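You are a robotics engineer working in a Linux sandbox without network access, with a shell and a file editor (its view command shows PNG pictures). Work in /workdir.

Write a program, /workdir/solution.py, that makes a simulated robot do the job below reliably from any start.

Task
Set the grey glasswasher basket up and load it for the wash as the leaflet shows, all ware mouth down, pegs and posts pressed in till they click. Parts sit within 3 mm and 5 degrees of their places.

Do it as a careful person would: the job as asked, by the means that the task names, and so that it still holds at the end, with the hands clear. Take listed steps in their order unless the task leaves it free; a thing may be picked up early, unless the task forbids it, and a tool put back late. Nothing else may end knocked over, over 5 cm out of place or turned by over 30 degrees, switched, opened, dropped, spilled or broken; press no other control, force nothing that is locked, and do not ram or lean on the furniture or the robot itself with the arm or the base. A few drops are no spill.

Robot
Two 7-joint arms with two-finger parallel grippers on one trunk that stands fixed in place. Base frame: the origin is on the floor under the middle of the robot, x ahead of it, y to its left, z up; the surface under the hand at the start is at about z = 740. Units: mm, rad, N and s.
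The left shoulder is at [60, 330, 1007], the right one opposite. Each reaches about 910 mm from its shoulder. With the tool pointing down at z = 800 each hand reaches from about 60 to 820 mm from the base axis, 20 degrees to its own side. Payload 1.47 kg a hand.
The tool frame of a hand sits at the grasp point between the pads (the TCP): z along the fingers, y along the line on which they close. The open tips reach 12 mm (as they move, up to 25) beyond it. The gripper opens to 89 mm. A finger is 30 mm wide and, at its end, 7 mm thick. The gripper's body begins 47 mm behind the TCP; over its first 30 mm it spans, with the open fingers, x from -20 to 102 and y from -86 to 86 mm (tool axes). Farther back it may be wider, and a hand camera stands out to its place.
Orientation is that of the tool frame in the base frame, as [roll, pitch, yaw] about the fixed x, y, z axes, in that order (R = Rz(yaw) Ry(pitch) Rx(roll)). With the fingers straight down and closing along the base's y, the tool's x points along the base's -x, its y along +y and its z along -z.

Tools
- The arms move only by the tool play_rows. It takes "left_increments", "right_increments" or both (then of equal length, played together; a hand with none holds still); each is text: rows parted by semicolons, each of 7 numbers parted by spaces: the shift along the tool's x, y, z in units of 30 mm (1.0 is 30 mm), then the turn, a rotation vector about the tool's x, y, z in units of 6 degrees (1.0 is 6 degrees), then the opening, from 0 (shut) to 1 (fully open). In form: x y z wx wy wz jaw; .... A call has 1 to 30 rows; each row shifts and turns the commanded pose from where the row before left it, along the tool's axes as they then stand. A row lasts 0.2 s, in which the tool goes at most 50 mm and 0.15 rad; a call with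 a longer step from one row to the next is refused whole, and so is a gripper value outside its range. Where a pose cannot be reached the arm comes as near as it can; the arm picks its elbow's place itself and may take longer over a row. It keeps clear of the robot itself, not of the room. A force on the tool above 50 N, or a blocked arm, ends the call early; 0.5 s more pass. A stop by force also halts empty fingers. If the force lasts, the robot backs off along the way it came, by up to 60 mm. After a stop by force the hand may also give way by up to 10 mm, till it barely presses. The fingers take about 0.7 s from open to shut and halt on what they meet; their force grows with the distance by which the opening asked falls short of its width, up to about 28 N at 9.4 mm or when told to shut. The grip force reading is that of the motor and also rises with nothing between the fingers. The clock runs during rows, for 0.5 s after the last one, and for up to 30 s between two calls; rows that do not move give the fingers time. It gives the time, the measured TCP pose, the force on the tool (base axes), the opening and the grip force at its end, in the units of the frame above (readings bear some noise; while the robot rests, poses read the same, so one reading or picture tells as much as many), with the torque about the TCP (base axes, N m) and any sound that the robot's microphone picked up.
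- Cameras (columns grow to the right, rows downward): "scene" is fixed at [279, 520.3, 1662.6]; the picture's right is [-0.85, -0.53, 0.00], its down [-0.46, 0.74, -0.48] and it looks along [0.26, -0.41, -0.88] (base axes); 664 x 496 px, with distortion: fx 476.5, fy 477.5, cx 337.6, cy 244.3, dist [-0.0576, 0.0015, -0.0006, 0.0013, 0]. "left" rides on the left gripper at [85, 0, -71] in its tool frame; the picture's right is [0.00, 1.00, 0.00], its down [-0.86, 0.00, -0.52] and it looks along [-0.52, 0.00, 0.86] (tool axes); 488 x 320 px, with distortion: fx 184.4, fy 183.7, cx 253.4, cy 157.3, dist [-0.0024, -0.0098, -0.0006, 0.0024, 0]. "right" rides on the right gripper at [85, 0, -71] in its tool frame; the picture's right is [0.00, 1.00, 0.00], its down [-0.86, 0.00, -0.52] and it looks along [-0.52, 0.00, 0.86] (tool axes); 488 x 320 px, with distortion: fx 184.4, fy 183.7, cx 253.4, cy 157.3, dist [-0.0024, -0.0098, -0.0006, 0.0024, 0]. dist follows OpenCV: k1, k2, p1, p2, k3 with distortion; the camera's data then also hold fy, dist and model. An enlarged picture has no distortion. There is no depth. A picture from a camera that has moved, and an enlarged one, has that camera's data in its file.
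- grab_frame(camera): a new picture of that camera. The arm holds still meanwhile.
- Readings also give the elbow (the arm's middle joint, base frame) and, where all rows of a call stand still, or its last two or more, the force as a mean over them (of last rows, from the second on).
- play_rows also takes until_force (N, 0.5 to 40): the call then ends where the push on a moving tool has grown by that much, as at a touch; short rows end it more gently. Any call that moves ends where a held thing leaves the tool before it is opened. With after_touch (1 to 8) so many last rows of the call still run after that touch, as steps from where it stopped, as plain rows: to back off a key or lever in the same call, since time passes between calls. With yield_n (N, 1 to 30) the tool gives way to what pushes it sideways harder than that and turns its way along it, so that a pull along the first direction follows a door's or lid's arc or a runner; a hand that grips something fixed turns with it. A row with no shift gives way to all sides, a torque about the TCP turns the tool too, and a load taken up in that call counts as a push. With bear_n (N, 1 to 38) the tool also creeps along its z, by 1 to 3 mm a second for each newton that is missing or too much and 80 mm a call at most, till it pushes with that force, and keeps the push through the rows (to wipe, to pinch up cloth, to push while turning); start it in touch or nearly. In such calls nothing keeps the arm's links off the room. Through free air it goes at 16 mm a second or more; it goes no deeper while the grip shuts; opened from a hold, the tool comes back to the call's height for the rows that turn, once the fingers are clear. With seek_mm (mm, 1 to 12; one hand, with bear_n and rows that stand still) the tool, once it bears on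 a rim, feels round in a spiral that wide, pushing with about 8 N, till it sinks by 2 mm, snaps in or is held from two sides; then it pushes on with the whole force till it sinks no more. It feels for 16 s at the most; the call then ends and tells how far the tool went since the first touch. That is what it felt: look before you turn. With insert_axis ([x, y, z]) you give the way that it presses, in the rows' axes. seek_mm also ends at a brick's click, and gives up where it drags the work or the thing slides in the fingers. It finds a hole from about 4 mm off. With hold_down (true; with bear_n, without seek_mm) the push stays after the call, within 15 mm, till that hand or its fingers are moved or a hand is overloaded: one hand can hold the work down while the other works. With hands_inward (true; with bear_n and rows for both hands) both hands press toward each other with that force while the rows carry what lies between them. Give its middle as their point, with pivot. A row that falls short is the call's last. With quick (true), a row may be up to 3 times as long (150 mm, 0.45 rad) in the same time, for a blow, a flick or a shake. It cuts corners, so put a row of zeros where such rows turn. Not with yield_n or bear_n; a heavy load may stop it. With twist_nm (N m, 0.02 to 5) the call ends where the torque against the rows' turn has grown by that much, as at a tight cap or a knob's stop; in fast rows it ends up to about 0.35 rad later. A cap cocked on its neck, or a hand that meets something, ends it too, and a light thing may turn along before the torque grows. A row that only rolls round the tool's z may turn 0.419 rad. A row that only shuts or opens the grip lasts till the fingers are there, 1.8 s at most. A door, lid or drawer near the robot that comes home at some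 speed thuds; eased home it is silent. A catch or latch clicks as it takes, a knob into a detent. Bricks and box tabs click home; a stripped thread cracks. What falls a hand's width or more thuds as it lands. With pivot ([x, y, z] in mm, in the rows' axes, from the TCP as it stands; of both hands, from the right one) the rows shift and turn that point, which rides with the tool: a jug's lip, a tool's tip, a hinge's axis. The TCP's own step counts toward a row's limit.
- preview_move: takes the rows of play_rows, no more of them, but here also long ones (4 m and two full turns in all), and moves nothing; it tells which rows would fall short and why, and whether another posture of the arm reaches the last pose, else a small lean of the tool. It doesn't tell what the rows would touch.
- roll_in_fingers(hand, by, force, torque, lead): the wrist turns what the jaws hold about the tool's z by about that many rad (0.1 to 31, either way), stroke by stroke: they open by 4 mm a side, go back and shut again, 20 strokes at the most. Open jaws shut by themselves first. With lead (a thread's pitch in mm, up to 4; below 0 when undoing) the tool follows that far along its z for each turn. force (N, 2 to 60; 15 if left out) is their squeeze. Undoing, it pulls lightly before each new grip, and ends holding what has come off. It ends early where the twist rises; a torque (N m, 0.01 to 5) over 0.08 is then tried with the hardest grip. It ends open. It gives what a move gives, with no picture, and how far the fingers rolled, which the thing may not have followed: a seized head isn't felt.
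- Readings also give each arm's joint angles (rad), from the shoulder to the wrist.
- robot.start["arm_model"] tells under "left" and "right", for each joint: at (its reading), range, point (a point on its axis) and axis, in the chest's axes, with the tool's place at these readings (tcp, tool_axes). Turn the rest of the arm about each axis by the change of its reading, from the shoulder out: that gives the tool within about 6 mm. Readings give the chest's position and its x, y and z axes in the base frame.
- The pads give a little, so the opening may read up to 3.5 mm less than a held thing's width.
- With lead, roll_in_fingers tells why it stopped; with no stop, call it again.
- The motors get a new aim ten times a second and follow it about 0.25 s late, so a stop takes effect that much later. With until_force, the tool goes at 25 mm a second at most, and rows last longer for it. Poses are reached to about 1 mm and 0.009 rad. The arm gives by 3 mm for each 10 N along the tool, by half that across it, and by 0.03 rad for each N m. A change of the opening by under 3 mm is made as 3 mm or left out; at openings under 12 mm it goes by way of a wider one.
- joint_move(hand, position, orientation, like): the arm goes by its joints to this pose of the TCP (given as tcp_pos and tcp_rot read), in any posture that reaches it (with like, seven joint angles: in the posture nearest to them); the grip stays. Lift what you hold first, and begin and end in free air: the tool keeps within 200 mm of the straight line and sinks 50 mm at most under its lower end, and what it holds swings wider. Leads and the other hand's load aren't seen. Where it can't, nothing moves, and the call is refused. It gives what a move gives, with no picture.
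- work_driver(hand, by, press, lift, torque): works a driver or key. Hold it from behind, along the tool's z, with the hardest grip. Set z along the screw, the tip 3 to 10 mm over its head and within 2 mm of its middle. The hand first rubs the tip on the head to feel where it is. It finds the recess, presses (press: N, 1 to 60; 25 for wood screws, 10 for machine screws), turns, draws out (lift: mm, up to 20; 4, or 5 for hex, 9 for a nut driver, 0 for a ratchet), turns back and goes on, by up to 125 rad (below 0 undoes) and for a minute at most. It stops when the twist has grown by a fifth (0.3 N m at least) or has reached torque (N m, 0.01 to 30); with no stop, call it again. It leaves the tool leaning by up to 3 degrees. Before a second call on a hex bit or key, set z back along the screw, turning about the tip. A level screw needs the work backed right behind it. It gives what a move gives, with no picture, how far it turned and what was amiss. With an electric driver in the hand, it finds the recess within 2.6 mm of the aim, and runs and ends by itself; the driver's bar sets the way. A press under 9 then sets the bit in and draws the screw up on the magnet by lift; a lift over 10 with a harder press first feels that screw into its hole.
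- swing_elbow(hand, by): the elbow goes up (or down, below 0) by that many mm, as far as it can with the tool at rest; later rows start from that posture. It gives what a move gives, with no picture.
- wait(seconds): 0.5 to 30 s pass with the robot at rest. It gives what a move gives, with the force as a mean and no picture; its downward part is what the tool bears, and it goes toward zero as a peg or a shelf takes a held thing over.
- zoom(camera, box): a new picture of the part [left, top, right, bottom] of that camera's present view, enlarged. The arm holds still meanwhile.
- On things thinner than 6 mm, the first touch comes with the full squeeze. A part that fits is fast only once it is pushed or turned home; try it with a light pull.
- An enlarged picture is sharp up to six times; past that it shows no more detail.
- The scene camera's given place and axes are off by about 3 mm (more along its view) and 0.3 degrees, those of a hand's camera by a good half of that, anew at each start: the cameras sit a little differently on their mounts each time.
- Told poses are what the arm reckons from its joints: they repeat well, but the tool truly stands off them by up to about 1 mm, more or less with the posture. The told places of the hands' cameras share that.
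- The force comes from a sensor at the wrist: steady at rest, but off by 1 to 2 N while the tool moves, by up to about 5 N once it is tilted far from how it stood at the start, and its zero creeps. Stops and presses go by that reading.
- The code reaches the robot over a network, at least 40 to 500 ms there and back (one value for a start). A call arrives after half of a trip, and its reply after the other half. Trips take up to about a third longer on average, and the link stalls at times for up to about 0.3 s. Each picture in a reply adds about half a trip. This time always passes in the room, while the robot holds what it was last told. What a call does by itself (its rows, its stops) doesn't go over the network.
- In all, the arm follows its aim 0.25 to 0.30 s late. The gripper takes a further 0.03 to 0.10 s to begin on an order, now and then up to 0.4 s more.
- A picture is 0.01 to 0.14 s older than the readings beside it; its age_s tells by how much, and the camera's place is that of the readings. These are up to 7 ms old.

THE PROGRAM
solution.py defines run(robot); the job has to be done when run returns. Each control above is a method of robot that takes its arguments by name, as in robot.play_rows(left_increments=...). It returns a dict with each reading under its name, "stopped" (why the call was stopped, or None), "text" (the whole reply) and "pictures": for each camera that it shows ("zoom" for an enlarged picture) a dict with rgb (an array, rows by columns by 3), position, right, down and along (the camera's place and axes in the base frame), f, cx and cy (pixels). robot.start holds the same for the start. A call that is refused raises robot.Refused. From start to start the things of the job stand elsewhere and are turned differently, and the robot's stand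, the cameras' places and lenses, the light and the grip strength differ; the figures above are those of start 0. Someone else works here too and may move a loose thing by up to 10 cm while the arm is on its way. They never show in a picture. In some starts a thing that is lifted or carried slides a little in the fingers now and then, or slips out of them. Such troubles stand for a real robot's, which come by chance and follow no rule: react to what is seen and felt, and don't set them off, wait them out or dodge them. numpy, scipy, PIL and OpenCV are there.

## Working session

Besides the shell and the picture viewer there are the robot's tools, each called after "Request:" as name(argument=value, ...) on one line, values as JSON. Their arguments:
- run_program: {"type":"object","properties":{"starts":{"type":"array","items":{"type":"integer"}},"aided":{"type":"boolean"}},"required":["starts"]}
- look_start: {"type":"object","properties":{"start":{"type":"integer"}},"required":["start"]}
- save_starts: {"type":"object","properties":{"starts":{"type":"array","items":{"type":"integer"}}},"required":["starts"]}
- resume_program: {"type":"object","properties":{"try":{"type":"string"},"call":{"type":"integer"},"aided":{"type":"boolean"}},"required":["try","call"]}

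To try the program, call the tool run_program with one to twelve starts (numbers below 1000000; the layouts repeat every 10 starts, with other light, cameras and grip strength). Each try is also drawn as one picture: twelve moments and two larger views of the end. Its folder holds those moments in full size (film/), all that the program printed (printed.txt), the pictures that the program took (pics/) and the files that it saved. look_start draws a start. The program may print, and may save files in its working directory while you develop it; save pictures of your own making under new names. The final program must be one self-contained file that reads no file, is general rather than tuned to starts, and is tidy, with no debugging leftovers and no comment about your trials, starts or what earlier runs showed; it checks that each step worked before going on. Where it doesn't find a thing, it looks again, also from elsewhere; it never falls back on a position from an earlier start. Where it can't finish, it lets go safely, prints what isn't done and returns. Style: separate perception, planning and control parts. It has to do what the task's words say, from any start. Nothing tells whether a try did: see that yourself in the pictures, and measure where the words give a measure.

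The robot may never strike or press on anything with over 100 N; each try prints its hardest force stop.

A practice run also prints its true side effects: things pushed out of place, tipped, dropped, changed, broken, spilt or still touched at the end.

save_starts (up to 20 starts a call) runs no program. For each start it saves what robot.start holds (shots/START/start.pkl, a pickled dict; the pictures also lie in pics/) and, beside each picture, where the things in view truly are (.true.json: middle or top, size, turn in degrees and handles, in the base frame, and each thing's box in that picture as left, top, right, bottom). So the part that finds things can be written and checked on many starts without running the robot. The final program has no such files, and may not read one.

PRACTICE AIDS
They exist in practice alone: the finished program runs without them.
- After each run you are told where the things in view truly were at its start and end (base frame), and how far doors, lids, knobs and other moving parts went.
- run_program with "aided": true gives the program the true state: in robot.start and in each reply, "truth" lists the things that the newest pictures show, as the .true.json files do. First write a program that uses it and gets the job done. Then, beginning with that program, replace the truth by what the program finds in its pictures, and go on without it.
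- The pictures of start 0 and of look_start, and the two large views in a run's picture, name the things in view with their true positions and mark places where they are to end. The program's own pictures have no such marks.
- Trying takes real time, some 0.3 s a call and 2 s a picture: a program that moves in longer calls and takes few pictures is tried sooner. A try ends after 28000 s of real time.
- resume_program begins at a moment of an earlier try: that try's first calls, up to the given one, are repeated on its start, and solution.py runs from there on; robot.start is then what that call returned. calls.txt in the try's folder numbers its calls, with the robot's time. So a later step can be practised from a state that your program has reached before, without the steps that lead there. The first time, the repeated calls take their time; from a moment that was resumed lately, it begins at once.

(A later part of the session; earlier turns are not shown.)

```bash
cd /workdir; cat src/10_geometry.py src/20_things.py
```

```text
"""Set the glasswasher basket up and load it as its leaflet shows.

The file has five parts: geometry, the things of the job, perception, planning
and control, followed by the job itself. Units are mm, N and rad; a pose is a
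4 x 4 matrix in the robot's base frame unless its name says otherwise.
"""
import copy
import itertools
from contextlib import contextmanager
from dataclasses import dataclass, field, replace
from functools import cached_property, lru_cache

import cv2
import numpy as np
from scipy import ndimage
from scipy.spatial.transform import Rotation

# =============================================================================
# Geometry
# =============================================================================

X, Y, Z = np.eye(3)
DEG = np.pi / 180


def unit(vector):
    vector = np.asarray(vector, float)
    return vector / np.maximum(np.linalg.norm(vector, axis=-1, keepdims=True), 1e-12)


def turn(rotvec):
    """Rotation matrix of a rotation vector."""
    return cv2.Rodrigues(np.asarray(rotvec, float))[0]


def rotvec_of(matrix):
    return Rotation.from_matrix(matrix).as_rotvec()


def angle_between(a, b):
    return float(np.arccos(np.clip(unit(a) @ unit(b), -1, 1)))


def make_pose(origin=(0, 0, 0), axes=np.eye(3)):
    pose = np.eye(4)
    pose[:3, :3], pose[:3, 3] = axes, origin
    return pose


def axes_along(z_axis, x_hint=X):
    """Right-handed axes with the given z, and x as near to the hint as may be."""
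    z = unit(z_axis)
    x = x_hint - z * (z @ x_hint)
    if np.linalg.norm(x) < 1e-3:
        x = np.cross(z, np.roll(x_hint, 1))
    x = unit(x)
    return np.column_stack([x, np.cross(z, x), z])


def pointing_down(yaw, tilt=0.0):
    """Tool axes with the camera towards `yaw`; a positive tilt lifts the camera."""
    return turn(Z * yaw) @ turn(X * np.pi) @ turn(Y * tilt)


def shifted(pose, offset):
    return make_pose(pose[:3, 3] + offset, pose[:3, :3])


def inverse(pose):
    return make_pose(-pose[:3, :3].T @ pose[:3, 3], pose[:3, :3].T)


def carry(pose, points):
    return np.asarray(points, float) @ pose[:3, :3].T + pose[:3, 3]


def yaw_of(pose):
    return float(np.arctan2(pose[1, 0], pose[0, 0]))


def pose_gap(a, b):
    """Distance and angle between two poses."""
    return (float(np.linalg.norm(a[:3, 3] - b[:3, 3])),
            float(np.linalg.norm(rotvec_of(a[:3, :3].T @ b[:3, :3]))))


def circle(radius, count, z=0.0):
    angles = np.arange(count) * 2 * np.pi / count
    return np.column_stack([radius * np.cos(angles), radius * np.sin(angles), np.full(count, z)])


def lattice(*axes):
    """All combinations of the given coordinates, one to a row."""
    return np.stack(np.meshgrid(*axes, indexing="ij"), -1).reshape(-1, len(axes)).astype(float)


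@dataclass
class Solid:
    """A box, or a cylinder about its own z, given by its middle and half sizes."""
    pose: np.ndarray
    half: np.ndarray
    round: bool = False

    @staticmethod
    def box(xs, ys, zs):
        limits = np.array([xs, ys, zs], float)
        return Solid(make_pose(limits.mean(1)), np.ptp(limits, axis=1) / 2)

    @staticmethod
    def rod(x, y, zs, radius):
        half = np.array([radius, radius, abs(zs[1] - zs[0]) / 2])
        return Solid(make_pose((x, y, np.mean(zs))), half, True)

    @staticmethod
    def link(start, end, radius):
        """A rod from one point to another that overlaps its neighbours at both ends."""
        overlap = 0.75 * radius
        rod = Solid.rod(0, 0, (-overlap, np.linalg.norm(end - start) + overlap), radius)
        return rod.at(make_pose(start, axes_along(end - start)))

    @cached_property
    def extent(self):
        return float(np.linalg.norm(self.half))

    @property
    def top(self):
        return self.corners()[:, 2].max()

    def at(self, pose):
        return Solid(pose @ self.pose, self.half, self.round)

    def grown(self, margin):
        return Solid(self.pose, self.half + margin, self.round)

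    def local(self, points):
        """The points in the solid's own frame, one to a column."""
        return self.pose[:3, :3].T @ (np.reshape(points, (-1, 3)) - self.pose[:3, 3]).T

    def corners(self):
        return carry(self.pose, lattice(*[(-h, h) for h in self.half]))

    def skin(self, spacing):
        """Points spread over the faces of the bounding box."""
        points = lattice(*[np.linspace(-h, h, int(np.ceil(2 * h / spacing)) + 1) for h in self.half])
        return carry(self.pose, points[(np.abs(points) > self.half - 1e-6).any(1)])

    def distance(self, points):
        """Signed distance of points from the surface."""
        local = np.abs(self.local(points))
        if self.round:
            local = np.stack([np.sqrt(local[0] ** 2 + local[1] ** 2), local[2]])
        over = local - self.half[-len(local):, None]
        signed = np.sqrt((np.maximum(over, 0) ** 2).sum(0)) + np.minimum(over.max(0), 0)
        return signed.reshape(np.shape(points)[:-1])

    def hides(self, eye, points, margin=0.0):
        """Whether the lines from the eye to the points pass through the solid."""
        start = self.local(eye)
        way = self.local(points) - start + 1e-9
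        half = self.half[:, None] + margin
        a, b = (-half - start) / way, (half - start) / way
        enter, leave = np.maximum(np.minimum(a, b).max(0), 0), np.minimum(np.maximum(a, b).min(0), 0.995)
        if self.round:
            square = (way[:2] ** 2).sum(0)
            nearest = -(way[:2] * start[:2]).sum(0) / square
            root = np.sqrt(np.maximum(nearest ** 2 - ((start[:2] ** 2).sum() - half[0] ** 2) / square, 0))
            enter, leave = np.maximum(enter, nearest - root), np.minimum(leave, nearest + root)
        return (enter < leave).reshape(np.shape(points)[:-1])


def bounding_ball(points):
    columns = np.ascontiguousarray(np.reshape(points, (-1, 3)).T)
    middle = (columns.min(1) + columns.max(1)) / 2
    return middle, np.sqrt(((columns - middle[:, None]) ** 2).sum(0).max())


def near_line(solids, start, end, distance):
    """The solids that may come within the distance of a straight line."""
    if not solids:
        return []
    offsets = np.array([solid.pose[:3, 3] for solid in solids]) - start
    way = end - start
    shares = np.clip(offsets @ way / (way @ way + 1e-9), 0, 1)
    gaps = np.linalg.norm(offsets - shares[:, None] * way, axis=1)
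    return [solid for solid, gap in zip(solids, gaps) if gap < solid.extent + distance]


def clearance(points, solids):
    """Distance of each point from the nearest of the solids."""
    result = np.full(points.shape[:-1], 1e3)
    for solid in solids:
        result = np.minimum(result, solid.distance(points))
    return result


# =============================================================================
# The things of the job and the gripper
# =============================================================================

@dataclass(eq=False)
class Kind:
    """The shape of a thing in its own frame, whose z points up once it is in place."""
    name: str
    colour: str
    solids: list
    pieces: list = field(default_factory=list)  # convex corner sets that make the silhouette
    marks: tuple = None                         # points on flat edges, and their outward directions
    profile: np.ndarray = None                  # z and radius of a round body, from the foot up
    stem: tuple = None                          # length and radius of the spigot under it

    @property
    def radius(self):
        return self.profile[:, 1].max()

    @property
    def height(self):
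        return self.profile[-1, 0]

    def radius_at(self, z):
        return np.interp(z, *self.profile.T)


@dataclass(eq=False)
class Thing:
    kind: Kind
    pose: np.ndarray
    score: float = 0.0

    @property
    def axis(self):
        return self.pose[:3, 2]

    @property
    def middle(self):
        return carry(self.pose, self.kind.solids[0].pose[:3, 3])

    @property
    def solids(self):
        return [solid.at(self.pose) for solid in self.kind.solids]

    @property
    def corners(self):
        return np.vstack([solid.corners() for solid in self.solids])

    def skin(self, spacing):
        return np.vstack([solid.skin(spacing) for solid in self.solids])

    def at(self, frame):
        return Thing(self.kind, frame @ self.pose, self.score)


def solids_of(things):
    return [solid for thing in things for solid in thing.solids]


def revolved(profile):
    return np.vstack([circle(radius, 40, z) for z, radius in profile])


def spigot_part(name, colour, profile, length, radius):
    """A peg or post; its origin is the middle of the shoulder."""
    stem = [(-length, radius - 1.5), (1.5 - length, radius), (0, radius)]
    solids = [Solid.rod(0, 0, (0, profile[-1][0]), profile[0][1]), Solid.rod(0, 0, (-length, 0), radius)]
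    return Kind(name, colour, solids, [revolved(profile), revolved(stem)],
                profile=np.array(profile, float), stem=(length, radius))


def ware(name, colour, height):
    """A tumbler, mouth down; its origin is the middle of the mouth."""
    profile = [(0, 29), (height - 5, 23.4), (height, 21.6)]
    levels = np.linspace(0, height, 4)
    solids = [Solid.rod(0, 0, levels[[k, k + 1]], np.interp(levels[k], *np.transpose(profile))) for k in (1, 0, 2)]
    return Kind(name, colour, solids, [revolved(profile)], profile=np.array(profile, float))


def divider(name, colour, length):
    """A divider along its x; its origin is the middle of the upper edge."""
    plate = Solid.box((-length / 2, length / 2), (-1.5, 1.5), (-DIVIDER_HEIGHT, 0))
    return Kind(name, colour, [plate], [plate.corners()])


def ring_marks(x, y, z, radius, outward=1):
    directions = circle(1, 32)
    return directions * radius + (x, y, z), directions * outward


def line_marks(start, end, outward, spacing=4.0):
    count = int(np.linalg.norm(np.subtract(end, start)) / spacing)
    return np.linspace(start, end, count), np.tile(np.array(outward, float), (count, 1))


def joined(marks):
    return tuple(np.vstack(column) for column in zip(*marks))


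TABLE_GUESS = 740.0
SAFE_HEIGHT = 135.0     # over the table: clear of all that stands on it but the leaflet
CARRYING_HEIGHT = 104.0
TRAY_HEIGHT = 4.0
DIVIDER_HEIGHT = 46.0
BASKET_HEIGHT = 50.0
BASKET_DEPTH = 42.0
POST_SOCKETS = [(115.0, 121.0), (115.0, -121.0), (-115.0, 121.0), (-115.0, -121.0)]
PEG_SOCKETS = [(70.0, 123.6), (0.0, 123.6), (-70.0, 123.6)]


def basket_kind():
    """The basket; its origin is the middle of the rim, the peg sockets lie towards +y."""
    depth = (-BASKET_HEIGHT, 0)
    solids = [Solid.box((-110, 110), (-116, 116), (-BASKET_HEIGHT, -BASKET_DEPTH))]
    marks = []
    for side in (-1, 1):
        solids += [Solid.box((side * 105, side * 110), (-116, 116), depth),
                   Solid.box((-110, 110), (side * 111, side * 116), depth)]
        for offset, outward in ((0, -side), (5.1, side)):
            x, y = side * (105 + offset), side * (111 + offset)
            marks += [line_marks((x, -102, 0), (x, 102, 0), outward * X),
                      line_marks((-96, y, 0), (96, y, 0), outward * Y)]
    for sockets, outer, bore, chamfer in ((POST_SOCKETS, 11.9, 6.2, 2.0), (PEG_SOCKETS, 8.3, 4.2, 1.5)):
        for x, y in sockets:
            solids.append(Solid.rod(x, y, depth, outer))
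            marks += [ring_marks(x, y, 0, outer), ring_marks(x, y, -chamfer, bore, -1)]
    return Kind("basket", "light", solids, marks=joined(marks))


FLOOR_GIVE = 1.5        # fingertips may come this much nearer to a floor than to anything else
HOLDER_HEIGHT = 8.0
HOLDER_POST_CUPS = [(-57.3, y) for y in (-87.0, -29.0, 29.0, 87.0)]
HOLDER_PEG_CUPS = [(-115.5, y) for y in (-58.0, 0.0, 58.0)]


def holder_kind():
    """The board the parts come on; its origin lies on the plate under the nearest divider."""
    solids = [Solid.box((-145, 175), (-119, 119), (-HOLDER_HEIGHT, -FLOOR_GIVE))]
    solids += [Solid.box((x - 6, x + 6), (y - 8, y + 8), (0, 13)) for x in (0, 50, 100, 150) for y in (-79, 79)]
    marks = []
    for cups, outer, bore, top in ((HOLDER_POST_CUPS, 10.8, 6.8, 15.5), (HOLDER_PEG_CUPS, 7.9, 4.8, 12.5)):
        for x, y in cups:
            solids.append(Solid.rod(x, y, (0, top), outer))
            marks += [ring_marks(x, y, top, outer), ring_marks(x, y, top - 1, bore, -1)]
    return Kind("holder", "light", solids, marks=joined(marks))


BASKET = basket_kind()
HOLDER = holder_kind()
LONG_DIVIDER = divider("long divider", "blue", 221)
CROSS_DIVIDER = divider("cross divider", "yellow", 209)
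DIVIDERS = [LONG_DIVIDER, CROSS_DIVIDER]
PEGS = [spigot_part(f"{colour} peg", colour, [(0, 9), (17.5, 9), (22, 5.5)], 12, 3.85)
        for colour in ("red", "green", "orange")]
POST = spigot_part("post", "dark", [(0, 11), (51, 11), (56, 7.7)], 14, 5.85)
WARE = [ware("red beaker", "red", 76), ware("green glass", "green", 80), ware("amber glass", "orange", 74)]

LEAFLET_LEAN = 18 * DEG
CANISTER_HEIGHT = 108.0

PAD_HALF_WIDTH = 16.0
FULL_OPENING = 88.9
APPROACH = 55.0
REST = np.array([520.0, 470.0, 980.0])      # where the left hand waits; the right one waits opposite
CAMERA_PLACE = np.array([85.0, 0.0, -71.0])
CAMERA_AXIS = np.array([-0.518, 0.0, 0.855])


def tip_reach(opening):
    """How far the fingertips stand beyond the TCP; they swing on links 55 mm long."""
    return np.sqrt(55.0 ** 2 - (opening / 2 - 9) ** 2) - 29.9


def finger_solids(opening):
    """Pad, rib and knuckle of both fingers, in the tool frame."""
    tip, face = tip_reach(opening), opening / 2
    sizes = ((PAD_HALF_WIDTH, 6.5, 42, 0), (8.5, 13, 42, 6), (14.5, 17, 54, 40))
    return [Solid.box((-half, half), (side * face, side * (face + thick)), (tip - back, tip - front))
            for half, thick, back, front in sizes for side in (-1, 1)]


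def body_solids(opening):
    """Finger links, housing, camera and wrist, in the tool frame."""
    tip, face = tip_reach(opening), opening / 2
    links = [Solid.box((-14.5, 14.5), (side * (face + 8), side * (face + reach)), (tip - back, tip - front))
             for reach, back, front in ((30, 66, 48), (42, 100, 58)) for side in (-1, 1)]
    return links + [Solid.box((-32, 32), (-54, 54), (-150, -47)), Solid.box((-58, -30), (-22, 22), (-122, -82)),
                    Solid.box((30, 88), (-8, 8), (-130, -102)), Solid.box((-45, 45), (-45, 45), (-290, -150))]


CAMERA_SOLID = Solid.box((72, 109), (-16, 16), (-102, -65))


def hand_solids(tool, opening):
    """The whole hand at a tool pose; its camera comes last."""
    return [solid.at(tool) for solid in finger_solids(opening) + body_solids(opening) + [CAMERA_SOLID]]


def open_fingers_kind():
    """The outline of the open fingers as their own camera sees it, laid into the planes of the pads."""
    edges = (((-10, 10.35), (12, 10.35), (0, 1)), ((-14.5, 6), (-14.5, -20), (-1, 0)),
             ((25.15, -4), (25.15, -15), (1, 0)), ((19.2, 5.4), (23.5, 0.4), (0.76, 0.65)))
    marks = [line_marks((*start, side * FULL_OPENING / 2), (*end, side * FULL_OPENING / 2), (*outward, 0), 0.7)
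             for start, end, outward in edges for side in (-1, 1)]
    return Kind("fingers", "dark", [Solid.box((-1, 1), (-1, 1), (-1, 1))], marks=joined(marks))


OPEN_FINGERS = Thing(open_fingers_kind(), make_pose(axes=turn(X * np.pi / 2)))
```

```bash
cd /workdir; cat src/30_perception.py
```

```text
# =============================================================================
# Perception
# =============================================================================

HUES = {"red": (357, 13), "orange": (24, 13), "yellow": (45, 11), "green": (135, 45), "blue": (222, 25)}


def white_balance(pictures):
    """Channel gains that make the mostly grey room grey."""
    pixels = np.vstack([picture["rgb"][::3, ::3].reshape(-1, 3) for picture in pictures]).astype(float)
    pixels = pixels[(pixels.min(1) > 35) & (pixels.max(1) < 225)]
    if not len(pixels):
        return np.ones(3)
    return 1 / np.median(pixels / pixels.mean(1, keepdims=True), axis=0)


class View:
    """A picture, the camera that took it, and the parts of the robot that were in its way."""

    def __init__(self, picture, gains=np.ones(3), mount_error=np.zeros(3), blockers=()):
        self.rgb = (picture["rgb"] * gains).astype(np.float32)
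        self.axes = unit([picture[key] for key in ("right", "down", "along")])
        self.eye = np.asarray(picture["position"], float) + mount_error @ self.axes
        self.focal = np.array([picture["f"], picture.get("fy", picture["f"])])
        self.centre = np.array([picture["cx"], picture["cy"]])
        self.lens = picture.get("dist")
        self.size = np.array(self.rgb.shape[1::-1])
        self.blockers = list(blockers)
        self._images = {}

    def depth(self, points):
        return (points - self.eye) @ self.axes[2]

    def pixel_size(self, points):
        """Millimetres to a pixel at these points."""
        return np.maximum(self.depth(points), 1.0) / self.focal[0]

    def project(self, points):
        local = (points - self.eye) @ self.axes.T
        flat = np.clip(local[..., :2] / np.maximum(local[..., 2:], 1.0), -2, 2)
        if self.lens is not None:
            k1, k2, p1, p2, k3 = self.lens
            x, y = flat[..., 0], flat[..., 1]
            r2 = np.minimum(x * x + y * y, 3.0)
            gain = 1 + r2 * (k1 + r2 * (k2 + r2 * k3))
            flat = np.stack([x * gain + 2 * p1 * x * y + p2 * (r2 + 2 * x * x),
                             y * gain + p1 * (r2 + 2 * y * y) + 2 * p2 * x * y], -1)
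        return flat * self.focal + self.centre

    def sees(self, points, blockers=(), margin=0.0):
        """Which points lie in the picture and are not hidden by the robot or the given solids."""
        pixels = self.project(points)
        inside = (pixels > 2) & (pixels < self.size - 3)
        seen = (self.depth(points) > 20) & inside[..., 0] & inside[..., 1]
        if seen.any():
            points = points[seen]
            screens = near_line(self.blockers + list(blockers), self.eye, *bounding_ball(points))
            if screens:
                seen[seen] = ~np.any([solid.hides(self.eye, points, margin) for solid in screens], 0)
        return seen

    @staticmethod
    def sample(image, pixels):
        return ndimage.map_coordinates(image, [pixels[..., 1], pixels[..., 0]], order=1, mode="nearest")

    def _cached(self, key, make):
        if key not in self._images:
            self._images[key] = make()
        return self._images[key]

    @cached_property
    def smooth(self):
        return cv2.GaussianBlur(self.rgb, (0, 0), 0.8)

    @cached_property
    def channels(self):
        return cv2.split(self.smooth)

    @cached_property
    def light(self):
        return np.log(self.smooth.mean(2) + 12)

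    def likeness(self, colour):
        """An image that is high on things of this colour."""
        def make():
            if colour in ("light", "dark"):
                return self.light if colour == "light" else -self.light
            hue = cv2.cvtColor(self.smooth, cv2.COLOR_RGB2HSV)[..., 0]
            middle, width = HUES[colour]
            off = np.abs((hue - middle + 180) % 360 - 180) / width
            return self.saturation * np.clip((1.25 - off) * 2, 0, 1)
        return self._cached(("likeness", colour), make)

    @cached_property
    def saturation(self):
        top = self.smooth.max(2)
        return (top - self.smooth.min(2)) / (top + 10)

    def blobs(self, colour, width):
        """An image that is high on patches of this colour that are about so many pixels wide."""
        narrow, wide = (int(np.clip(share * width, 3, 400)) | 1 for share in (0.45, 2.4))

        def make():
            image = self.likeness(colour).astype(np.float32)
            if colour == "dark":
                image = np.maximum(image, np.percentile(image, 30)) - np.maximum(self.saturation - 0.3, 0) * 2
                image = cv2.GaussianBlur(image, (0, 0), width / 4)
            else:
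                image = cv2.morphologyEx(image, cv2.MORPH_OPEN, np.ones((narrow, narrow), np.uint8))
            return cv2.morphologyEx(image, cv2.MORPH_TOPHAT, np.ones((wide, wide), np.uint8))
        return self._cached(("blobs", colour, wide), make)

    def mask(self, colour, pixel_size):
        """The pixels of this colour; dark means darker than what lies round a post."""
        def make():
            if colour != "dark":
                return self.likeness(colour) > 0.3
            span = int(np.clip(50 / pixel_size, 5, 400)) | 1
            grey = np.minimum(self.light, np.percentile(self.light, 70))
            around = cv2.morphologyEx(grey, cv2.MORPH_CLOSE, np.ones((span, span), np.uint8))
            dark = (around - self.light > 0.3) & (self.saturation < 0.45)
            glints, count = ndimage.label(~dark)
            widths = ndimage.maximum(ndimage.distance_transform_edt(~dark), glints, np.arange(count + 1))
            return dark | (2 * widths * pixel_size < 9)[glints]
        return self._cached(("mask", colour), make)

    def inset(self, colour, points):
        """How many millimetres inside the coloured area each point appears; negative outside."""
        sizes = self.pixel_size(points)

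        def make():
            mask = self.mask(colour, float(np.median(sizes))).astype(np.uint8)
            mask = cv2.morphologyEx(mask, cv2.MORPH_CLOSE, np.ones((3, 3), np.uint8))
            return (cv2.distanceTransform(mask, cv2.DIST_L2, 5) - cv2.distanceTransform(1 - mask, cv2.DIST_L2, 5)
                    - (mask - np.float32(0.5)))
        return self.sample(self._cached(("inset", colour), make), self.project(points)) * sizes

    def from_above(self, image, xs, ys, z):
        """The image laid flat on a level plane, and where the plane is in sight."""
        points = lattice(xs, ys, [z]).reshape(len(xs), len(ys), 3)
        return self.sample(image, self.project(points)), self.sees(points)


# --- Fitting a shape to the edges in pictures --------------------------------

def outline(view, thing):
    """Points on the thing's visible edges, with their outward normals in the picture."""
    if thing.kind.marks is not None:
        points = carry(thing.pose, thing.kind.marks[0])
        outward = thing.kind.marks[1] @ thing.pose[:3, :3].T
        pixels = view.project(points)
        along = view.project(points + 0.1 * np.cross(thing.axis, outward)) - pixels
        normals = unit(along[:, ::-1] * (1, -1))
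        return points, normals * np.sign(((view.project(points + 0.1 * outward) - pixels) * normals).sum(1))[:, None]
    hulls = []
    for piece in thing.kind.pieces:
        corners = carry(thing.pose, piece)
        pixels = view.project(corners)
        order = cv2.convexHull(pixels.astype(np.float32), returnPoints=False)[:, 0]
        hulls.append((corners[order], pixels[order]))
    all_points, all_normals = [], []
    for corners, pixels in hulls:
        ways = np.roll(corners, -1, 0) - corners
        sides = np.roll(pixels, -1, 0) - pixels
        lengths = np.linalg.norm(sides, axis=1) * view.pixel_size(corners)
        spacing = np.clip(lengths.sum() / 150, 1.0, 2.0)
        ends = np.cumsum(lengths)
        places = np.arange(spacing / 2, ends[-1], spacing)
        side = np.searchsorted(ends, places)
        points = corners[side] + ways[side] * (1 - (ends[side] - places) / lengths[side])[:, None]
        normals = unit(sides[side, ::-1] * (1, -1))
        normals *= np.sign(((pixels[side] - pixels.mean(0)) * normals).sum(1))[:, None]
        probes = view.project(points) + normals * (0.7 / view.pixel_size(points))[:, None]
        keep = np.ones(len(points), bool)
        for _, other in hulls:
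            if other is not pixels:
                keep &= ~inside_hull(other, probes)
        all_points.append(points[keep])
        all_normals.append(normals[keep])
    return np.vstack(all_points), np.vstack(all_normals)


def inside_hull(hull, pixels):
    sides = np.roll(hull, -1, 0) - hull
    ways = pixels[:, None] - hull
    turns = sides[:, 0] * ways[..., 1] - sides[:, 1] * ways[..., 0]
    return (turns >= 0).all(1) | (turns <= 0).all(1)


def find_edges(view, thing, reach, blockers):
    """Look across the outline for the true edges.

    Returns the outline points in sight, their normals, how far outside of each
    the edge lies (mm), and how clear it is (0 to 1).
    """
    points, normals = outline(view, thing)
    seen = view.sees(points, blockers, 0.3)
    points, normals = points[seen], normals[seen]
    if not len(points):
        return points, normals, np.zeros(0), np.zeros(0)
    sizes = view.pixel_size(points)
    span = max(reach / np.median(sizes), 2.0)
    stride = max(0.5, span / 24)
    lag = max(1, round(1.0 / stride))
    steps = np.arange(-np.ceil(span / stride) - lag, np.ceil(span / stride) + lag + 1) * stride
    pixels = view.project(points)[:, None] + normals[:, None] * steps[:, None]

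    def drop(image):
        profile = view.sample(image, pixels)
        return profile[:, :-2 * lag] - profile[:, 2 * lag:]

    colour = thing.kind.colour
    slope = drop(view.likeness(colour))
    if colour in HUES:
        slope = slope + 0.4 * np.abs(drop(view.light)) * (slope > 0.01)
    else:
        slope = np.maximum(slope, -0.4 * slope)
    steps = steps[lag:-lag]
    each = np.arange(len(points))
    best = (slope * (1 - 0.4 * (steps / steps[-1]) ** 2)).argmax(1)
    clear = np.clip((slope[each, best] - 0.02) / 0.06, 0, 1) * (best > 0) * (best < len(steps) - 1)
    # Blur leaves an edge in place only in the plain colour values, so these give its exact place.
    change = np.stack([drop(channel) for channel in view.channels], -1)
    change = (change * unit(change[each, best])[:, None]).sum(-1)
    best = (change * (np.abs(steps - steps[best, None]) <= max(1.6, stride))).argmax(1)
    weights = np.maximum(change - 0.6 * change[each, best, None], 0)
    weights *= np.abs(steps - steps[best, None]) <= max(1.6, stride)
    return points, normals, (weights * steps).sum(1) / np.maximum(weights.sum(1), 1e-9) * sizes, clear


GLIMPSED = 0.4      # the share of its outline that shows a thing to be where it is expected
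SURE = 0.65         # the share that has to be found for a thing to count as seen
PLAIN = 0.8         # the same for a peg, which has look-alikes
CLEARLY = 0.1       # the gain in that share that tells one fit from another
LOOSE = (20, 20, 20, 0.5, 0.5, 0.5)
LEVEL = (20, 20, 20, 1e-4, 1e-4, 0.5)
UPRIGHT = (20, 20, 2, 1e-4, 1e-4, 0.5)


def fit(thing, views, freedom=LOOSE, frame=np.eye(3), reaches=(4, 3, 2, 1.2, 0.8), blockers=()):
    """Move a thing till its outline lies on the edges in all views.

    `freedom` tells how far it may be off in shift and turn along the axes of
    `frame`. The score of the result is the share of its outline found.
    """
    pivot, pose = thing.middle, thing.pose
    stiffness, gone = np.diag(1 / np.square(freedom)), np.zeros(6)
    for reach in reaches:
        rows, targets, weights, scales = [], [], [], []
        for view in views:
            points, normals, offsets, clear = find_edges(view, Thing(thing.kind, pose), reach, blockers)
            if not len(points):
                continue
            pixels, sizes = view.project(points), view.pixel_size(points)
            slopes = np.column_stack([((view.project(points + 0.1 * axis) - pixels) * normals).sum(1)
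                                      for axis in np.eye(3)]) * (10 * sizes[:, None])
            rows.append(np.hstack([slopes @ frame, np.cross(points - pivot, slopes) @ frame]))
            targets.append(offsets)
            weights.append(clear * min(1.0, 120 / len(points)) / (0.6 + 4 * sizes ** 2))
            scales.append(np.maximum(reach / 3, 0.7 * sizes))
        if not rows:
            return Thing(thing.kind, pose, 0.0)
        rows, targets, weights, scales = map(np.concatenate, (rows, targets, weights, scales))
        step = np.zeros(6)
        for widen in (3, 1.5, 1, 1):
            robust = weights / (1 + ((rows @ step - targets) / (widen * scales)) ** 2) ** 2
            step = np.linalg.solve(rows.T * robust @ rows + stiffness, rows.T * robust @ targets - stiffness @ gone)
        spin = turn(frame @ step[3:])
        pose = make_pose(pivot + frame @ step[:3] + spin @ (pose[:3, 3] - pivot), spin @ pose[:3, :3])
        pivot, gone = pivot + frame @ step[:3], gone + step
    result = Thing(thing.kind, pose)
    result.score = support(result, views, blockers)
    return result


def steady_fit(thing, views, tight, loose, frame=np.eye(3), reaches=(4, 3, 2, 1.2, 0.8), blockers=()):
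    """Fit with the tight freedom, and with the loose one only where that is clearly better."""
    steady = fit(thing, views, tight, frame, reaches, blockers)
    if steady.score > 1 - CLEARLY:
        return steady
    free = fit(thing, views, loose, frame, reaches, blockers)
    return free if free.score > steady.score + CLEARLY else steady


def best_of(things):
    return max(things, key=lambda thing: thing.score, default=None)


def proven(thing):
    return thing.score > (PLAIN if thing.kind in PEGS else SURE)


def support(thing, views, blockers=()):
    """The share of the outline in sight that has a clear edge close by."""
    found, total = 0.0, 0
    for view in views:
        points, _, offsets, clear = find_edges(view, thing, 2.5, blockers)
        found += (clear * (np.abs(offsets) < 0.8 + 0.6 * view.pixel_size(points))).sum()
        total += len(points)
    return found / max(total, 25)


SHIFT_ONLY = (10, 10, 10, 1e-5, 1e-5, 1e-5)


def measure_mount(view, tool):
    """How far the camera stands off its told place, in its own axes, judged by the open fingers."""
    told = OPEN_FINGERS.at(tool)
    view.blockers = []
    seen = fit(told, [view], SHIFT_ONLY, reaches=(4, 3, 2, 1.2, 0.8, 0.6))
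    return view.axes @ (told.pose - seen.pose)[:3, 3] if seen.score > 0.75 else None


def register(view, landmark, blockers):
    """Shift the view so that it agrees with the landmark; tells whether the landmark is there."""
    seen = fit(landmark, [view], (2, 2, 0.7, 1e-5, 1e-5, 1e-5), view.axes.T, (3, 2, 1.2, 0.8), blockers)
    shift = (landmark.pose - seen.pose)[:3, 3]
    if seen.score < 0.55 or np.linalg.norm(shift) > 3.5:
        return False
    view.eye = view.eye + shift
    return True


def find_in_hand(guess, tool, views, blockers):
    """A held thing, which may have slid or swung between the pads; None if it can't be made out."""
    pads, frame = tool @ make_pose(Z * 12), tool[:3, :3]
    best = Thing(guess.kind, guess.pose, 0.0)
    if not guess.kind.stem:
        best = fit(guess, views, (0.7, 0.7, 1, 0.002, 0.002, 0.003), frame, blockers=blockers)
    to_beat = best.score + CLEARLY
    for swing, aside, along in itertools.product((0, -0.2, 0.2, -0.45, 0.45), (0, -8, 8), (0, 8, -8, 16)):
        start = guess.at(pads @ make_pose((aside, 0, along), turn(Y * swing)) @ inverse(pads))
        seen = fit(start, views, (8, 1.5, 8, 0.05, 0.3, 0.05), frame, (5, 4, 3, 2, 1.2, 0.8), blockers)
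        if seen.score > to_beat:
            best, to_beat = seen, seen.score
        if best.score > SURE:
            return best
    return best if best.score > 0.5 else None


# --- Finding things without a guess ------------------------------------------

def match_marks(kind, views, xs, ys, heights, yaws, step=2.0):
    """Search level planes for the light rims of the basket or the holder."""
    points, outward = kind.marks
    half = int(np.abs(points[:, :2]).max() * 1.5 / step) + 2
    xs, ys = (np.arange(low - half * step, high + half * step, step) for low, high in (xs, ys))
    best = (-np.inf, None)
    for z in heights:
        total, count = np.zeros((len(xs), len(ys)), np.float32), 1e-3
        for view in views:
            flat, seen = view.from_above(view.light, xs, ys, z + points[:, 2].max())
            ridges = cv2.morphologyEx(flat, cv2.MORPH_TOPHAT, np.ones((5, 5), np.uint8))
            total, count = total + np.minimum(ridges, 0.4) * seen, count + seen
        ridges = (total / count).astype(np.float32)
        for yaw in yaws:
            template = np.zeros((2 * half + 1, 2 * half + 1), np.float32)
            for inset, weight in ((2.3, 1), (-2.5, -1)):
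                cells = np.rint((points - inset * outward) @ turn(Z * yaw).T / step).astype(int) + half
                np.add.at(template, (cells[:, 0], cells[:, 1]), weight / len(points))
            response = cv2.matchTemplate(ridges, template, cv2.TM_CCORR)
            i, j = np.unravel_index(response.argmax(), response.shape)
            if response[i, j] > best[0]:
                best = (response[i, j], make_pose((xs[i + half], ys[j + half], z), turn(Z * yaw)))
    return Thing(kind, best[1])


def find_dividers(kind, views, xs, ys, top):
    """Dividers that stand with their upper edge at the given height, best first."""
    xs, ys = np.arange(*xs, 1.5), np.arange(*ys, 1.5)
    votes = np.ones((len(xs), len(ys)))
    counts = np.zeros_like(votes)
    for view in views:
        flat, seen = view.from_above(view.likeness(kind.colour), xs, ys, top - 1)
        votes = np.where(seen, np.minimum(votes, flat), votes)
        counts += seen
    mask = cv2.dilate(((votes > 0.2) & (counts > 0)).astype(np.uint8), np.ones((5, 5), np.uint8))
    labels, count = ndimage.label(mask)
    length = 2 * kind.solids[0].half[0]
    found = []
    for label in range(1, count + 1):
        cells = np.argwhere(labels == label)
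        points = np.column_stack([xs[cells[:, 0]], ys[cells[:, 1]]])
        middle, size, angle = cv2.minAreaRect(points.astype(np.float32))
        if not (0.7 * length < max(size) < 1.3 * length and min(size) < 45):
            continue
        axes = turn(Z * (angle + (90 if size[1] > size[0] else 0)) * DEG)
        guesses = [Thing(kind, make_pose(np.array([*middle, top]) + axes[:, 1] * aside, axes))
                   for aside in np.arange(-min(size) / 2, min(size) / 2 + 1, 4)]
        found.append(best_of(fit(guess, views, (20, 20, 1, 0.01, 0.005, 0.5), axes, (6, 4, 2, 1.2))
                             for guess in guesses))
    return sorted((thing for thing in found if thing.score > 0.45), key=lambda thing: -thing.score)


def holder_under(dividers, views, table):
    """The holder, from the dividers that stand in it: the long ones in its first two pairs of clips."""
    guesses = []
    for divider in dividers:
        axes = turn(Z * (yaw_of(divider.pose) % np.pi - np.pi / 2))
        for x in (0, 50) if divider.kind is LONG_DIVIDER else (100, 150):
            guesses.append(make_pose((*divider.pose[:2, 3], table + HOLDER_HEIGHT) - x * axes[:, 0], axes))
    blockers = [solid for divider in dividers for solid in divider.solids]
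    agreed = max(guesses, key=lambda pose: sum(pose_gap(pose, other)[0] < 12 for other in guesses))
    return fit(Thing(HOLDER, agreed), views, (3, 3, 0.1, 1e-4, 1e-4, 0.01), reaches=(3, 2, 1.5), blockers=blockers)


def spine(kind):
    """Heights and radii of a row of balls that fill a round thing."""
    length, stem_radius = kind.stem or (0, 0)
    heights = np.linspace(0, kind.height, 9)[1:-1]
    radii = np.minimum(kind.radius_at(heights), np.minimum(heights, kind.height - heights))
    if length:
        heights = np.r_[-length * 0.8, -length * 0.45, heights]
        radii = np.r_[length * 0.2, stem_radius, radii]
    return heights, radii


def core(thing):
    """The middles of those balls."""
    return thing.pose[:3, 3] + spine(thing.kind)[0][:, None] * thing.axis


def spread_directions(tilts, spacing):
    """Unit vectors at the given angles from the vertical."""
    return np.vstack([circle(np.sin(tilt), max(1, int(2 * np.pi * np.sin(tilt) / spacing)), np.cos(tilt))
                      for tilt in np.multiply(tilts, DEG)])


LYING_OR_STANDING = spread_directions([0, 70, 90, 110, 180], 10 * DEG)
ANY_DIRECTION = spread_directions(range(0, 181, 15), 17 * DEG)


def misfit(kind, views, points, radii, blockers=()):
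    """How far balls at these points stick out of the kind's colour, and how many views see them."""
    total, count = np.zeros(points.shape[:-1]), np.zeros(points.shape[:-1])
    for view in views:
        seen = view.sees(points, blockers)
        out = np.clip(radii - view.inset(kind.colour, points), 0, 1.2 * kind.radius) / kind.radius
        total, count = total + seen * out ** 2, count + seen
    return np.where(count > 0, total / np.maximum(count, 1), 0.15), count


def coloured_share(thing, views, blockers=()):
    """How much of the thing's length shows its colour; the stem, which look-alikes lack, counts most."""
    heights, points = spine(thing.kind)[0], core(thing)
    weights = np.array([view.sees(points, blockers) for view in views]) * np.where(heights < 0, 2, 1)
    inside = np.array([view.inset(thing.kind.colour, points) > -0.5 * view.pixel_size(points) for view in views])
    return (weights * inside).sum() / max(weights.sum(), 1)


def refit_spigot(thing, views, blockers):
    """Fit a peg or post also from a little along its length and end for end, where a fit may stick."""
    kind, trials = thing.kind, []
    end_for_end = make_pose(Z * (kind.height - kind.stem[0]), turn(X * np.pi))
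    for start in [make_pose(Z * slide) for slide in (0, -3.5, 3.5)] + [end_for_end]:
        trials.append(fit(Thing(kind, thing.pose @ start), views, blockers=blockers))
        trials[-1].score *= coloured_share(trials[-1], views, blockers)
    return best_of(trials)


def laid_flat(thing, views, floor, blockers):
    """A peg or post that all but lies on the floor, as lying on it if the views bear that out."""
    kind = thing.kind
    rise = floor + kind.radius - thing.middle[2]
    if abs(rise) > 6 or abs(thing.axis[2]) > 0.15:
        return thing
    axes = axes_along(thing.axis * (1, 1, 0), thing.pose[:3, 0])
    flat = Thing(kind, make_pose(thing.middle + Z * rise - axes[:, 2] * kind.height / 2, axes))
    flat = fit(flat, views, (10, 10, 0.4, 0.003, 0.003, 0.3), reaches=(6, 4, 3, 2, 1.2, 0.8), blockers=blockers)
    flat.score *= coloured_share(flat, views, blockers)
    return flat if flat.score > thing.score - CLEARLY else thing


def blob_strength(views, colour, width, points, blockers):
    """How plainly the views agree on a patch of this colour and width at the points."""
    total, count = np.zeros(len(points)), np.ones(len(points))
    for view in views:
        seen = view.sees(points, blockers)
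        if seen.any():
            image = view.blobs(colour, width / np.median(view.pixel_size(points[seen])))
            total[seen] += view.sample(image, view.project(points[seen]))
        count += seen
    return total / count


def darker_share(thing, views, blockers):
    """The share of the outline at which a thing is much darker than its surroundings, as a shadow is not."""
    darker = []
    for view in views:
        points, normals = outline(view, thing)
        seen = view.sees(points, blockers)
        if seen.mean() > 0.3:
            pixels, outward = view.project(points[seen]), (normals / view.pixel_size(points)[:, None])[seen]
            inside = np.median(view.sample(view.light, pixels - 4 * outward))
            darker += list(np.clip((view.sample(view.light, pixels + 5 * outward) - inside - 0.1) / 0.3, 0, 1))
    return np.mean(darker) if darker else 1.0


def find_round(kind, views, xs, ys, heights, directions, freedom=LOOSE, tries=8, blockers=(), taken=()):
    """Pegs, posts or ware with their middles in the given ranges and outside the taken solids, best first."""
    step = kind.radius / 4
    seeds = lattice(np.arange(*xs, step), np.arange(*ys, step), heights)
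    seeds = seeds[np.any([view.inset(kind.colour, seeds) > 0.3 * kind.radius for view in views], 0)]
    seeds = seeds[clearance(seeds, taken) > 0.3 * kind.radius]
    if not len(seeds):
        return []
    along, radii = spine(kind)
    strength = blob_strength(views, kind.colour, 2 * kind.radius, seeds, blockers)
    strength *= np.clip(1 - 2 * misfit(kind, views, seeds, radii.max(), blockers)[0], 0, 1)
    seeds = seeds[np.argsort(-strength)[:(strength > 0.06).sum()]]
    slides = kind.height / 2 + np.linspace(-1, 1, 11) * (kind.height / 2 - 0.6 * kind.radius)
    reaches = np.array([4, 3, 2, 1.2, 0.8]) * (kind.radius / 10) ** 0.6
    found = []
    for _ in range(tries):
        if not len(seeds):
            break
        gaps = np.linalg.norm(seeds[:, :2] - seeds[0, :2], axis=1)
        nearby = seeds[gaps < 2.5 * step][:8]
        origins = (nearby[:, None, None] - slides[:, None, None] * directions).reshape(-1, 3)
        axes = np.tile(directions, (len(nearby) * len(slides), 1))
        middles = origins[:, 2] + axes[:, 2] * kind.height / 2
        keep = (middles > min(heights) - 2) & (middles < max(heights) + 2)
        origins, axes = origins[keep], axes[keep]
        costs = misfit(kind, views, origins[:, None] + along[:, None] * axes[:, None], radii, blockers)[0].mean(1)
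        trials = []
        while len(trials) < 4 and costs.min() < 0.2:
            k = costs.argmin()
            trials.append(fit(Thing(kind, make_pose(origins[k], axes_along(axes[k]))), views, freedom,
                              reaches=reaches, blockers=blockers))
            trials[-1].score *= coloured_share(trials[-1], views, blockers)
            costs[(axes @ axes[k] > 0.85) & (np.linalg.norm(origins - origins[k], axis=1) < kind.radius)] = np.inf
        best = best_of(trials)
        spent = gaps < kind.radius
        if best is not None and best.score > 0.4:
            spent |= clearance(seeds, best.solids) < 0.3 * kind.radius
            found.append(best)
        seeds = seeds[~spent]
    return without_overlaps(found)


def find_leaflet(views, xs, ys, table):
    """The leaflet as a leaning slab, from the bright edge along its foot."""
    xs, ys = np.arange(*xs, 3.0), np.arange(*ys, 3.0)
    total, count = 0, 0
    for view in views:
        flat, seen = view.from_above(view.light, xs, ys, table)
        seen = seen[:-4] & seen[4:]
        total, count = total + seen * (flat[4:] - flat[:-4] > 0.3), count + seen
    cells = np.argwhere(total > 0.6 * count)
    points = np.column_stack([xs[cells[:, 0]] + 6, ys[cells[:, 1]], np.full(len(cells), table)])
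    best = (200, None)
    for yaw in np.arange(-25, 25.1, 1.0) * DEG:
        local = points @ turn(Z * yaw)
        counts, edges = np.histogram(local[:, 0], np.arange(0, 1500, 3))
        counts = np.convolve(counts, np.ones(3), "same")
        if counts.max() > best[0]:
            ahead = edges[counts.argmax()] + 1.5
            aside = np.sort(local[np.abs(local[:, 0] - ahead) < 5, 1])
            dense = aside[:-40][aside[40:] - aside[:-40] < 60]
            if len(dense):
                best = (counts.max(), make_pose(turn(Z * yaw) @ (ahead, dense[0], table), turn(Z * yaw)))
    if best[1] is None:
        return []
    return [Solid.box((-3, 60), (-8, 600), (0, 310)).at(best[1] @ make_pose(axes=turn(Y * LEAFLET_LEAN)))]


def find_canisters(views, xs, ys, table):
    """The space taken by the canisters beside the work and by what stands behind them, from the blue cap."""
    spots = lattice(np.arange(*xs, 3.0), np.arange(*ys, 3.0), [table + CANISTER_HEIGHT])
    insets = np.array([np.where(view.sees(spots), view.inset("blue", spots), np.inf) for view in views]).min(0)
    insets[np.isinf(insets)] = 0
    if insets.max() < 9:
        return []
    cap = make_pose(spots[insets.argmax()] - Z * CANISTER_HEIGHT)
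    return [Solid.box((-42, 42), (-400, 48), (0, CANISTER_HEIGHT)).at(cap),
            Solid.box((115, 400), (-400, 0), (0, 300)).at(cap)]


def without_overlaps(things):
    """The best-scoring things that do not stand in each other."""
    kept = []
    for thing in sorted(things, key=lambda thing: -thing.score):
        if all(clearance(core(thing), other.solids).min() > 0.3 * thing.kind.radius for other in kept):
            kept.append(thing)
    return kept
```

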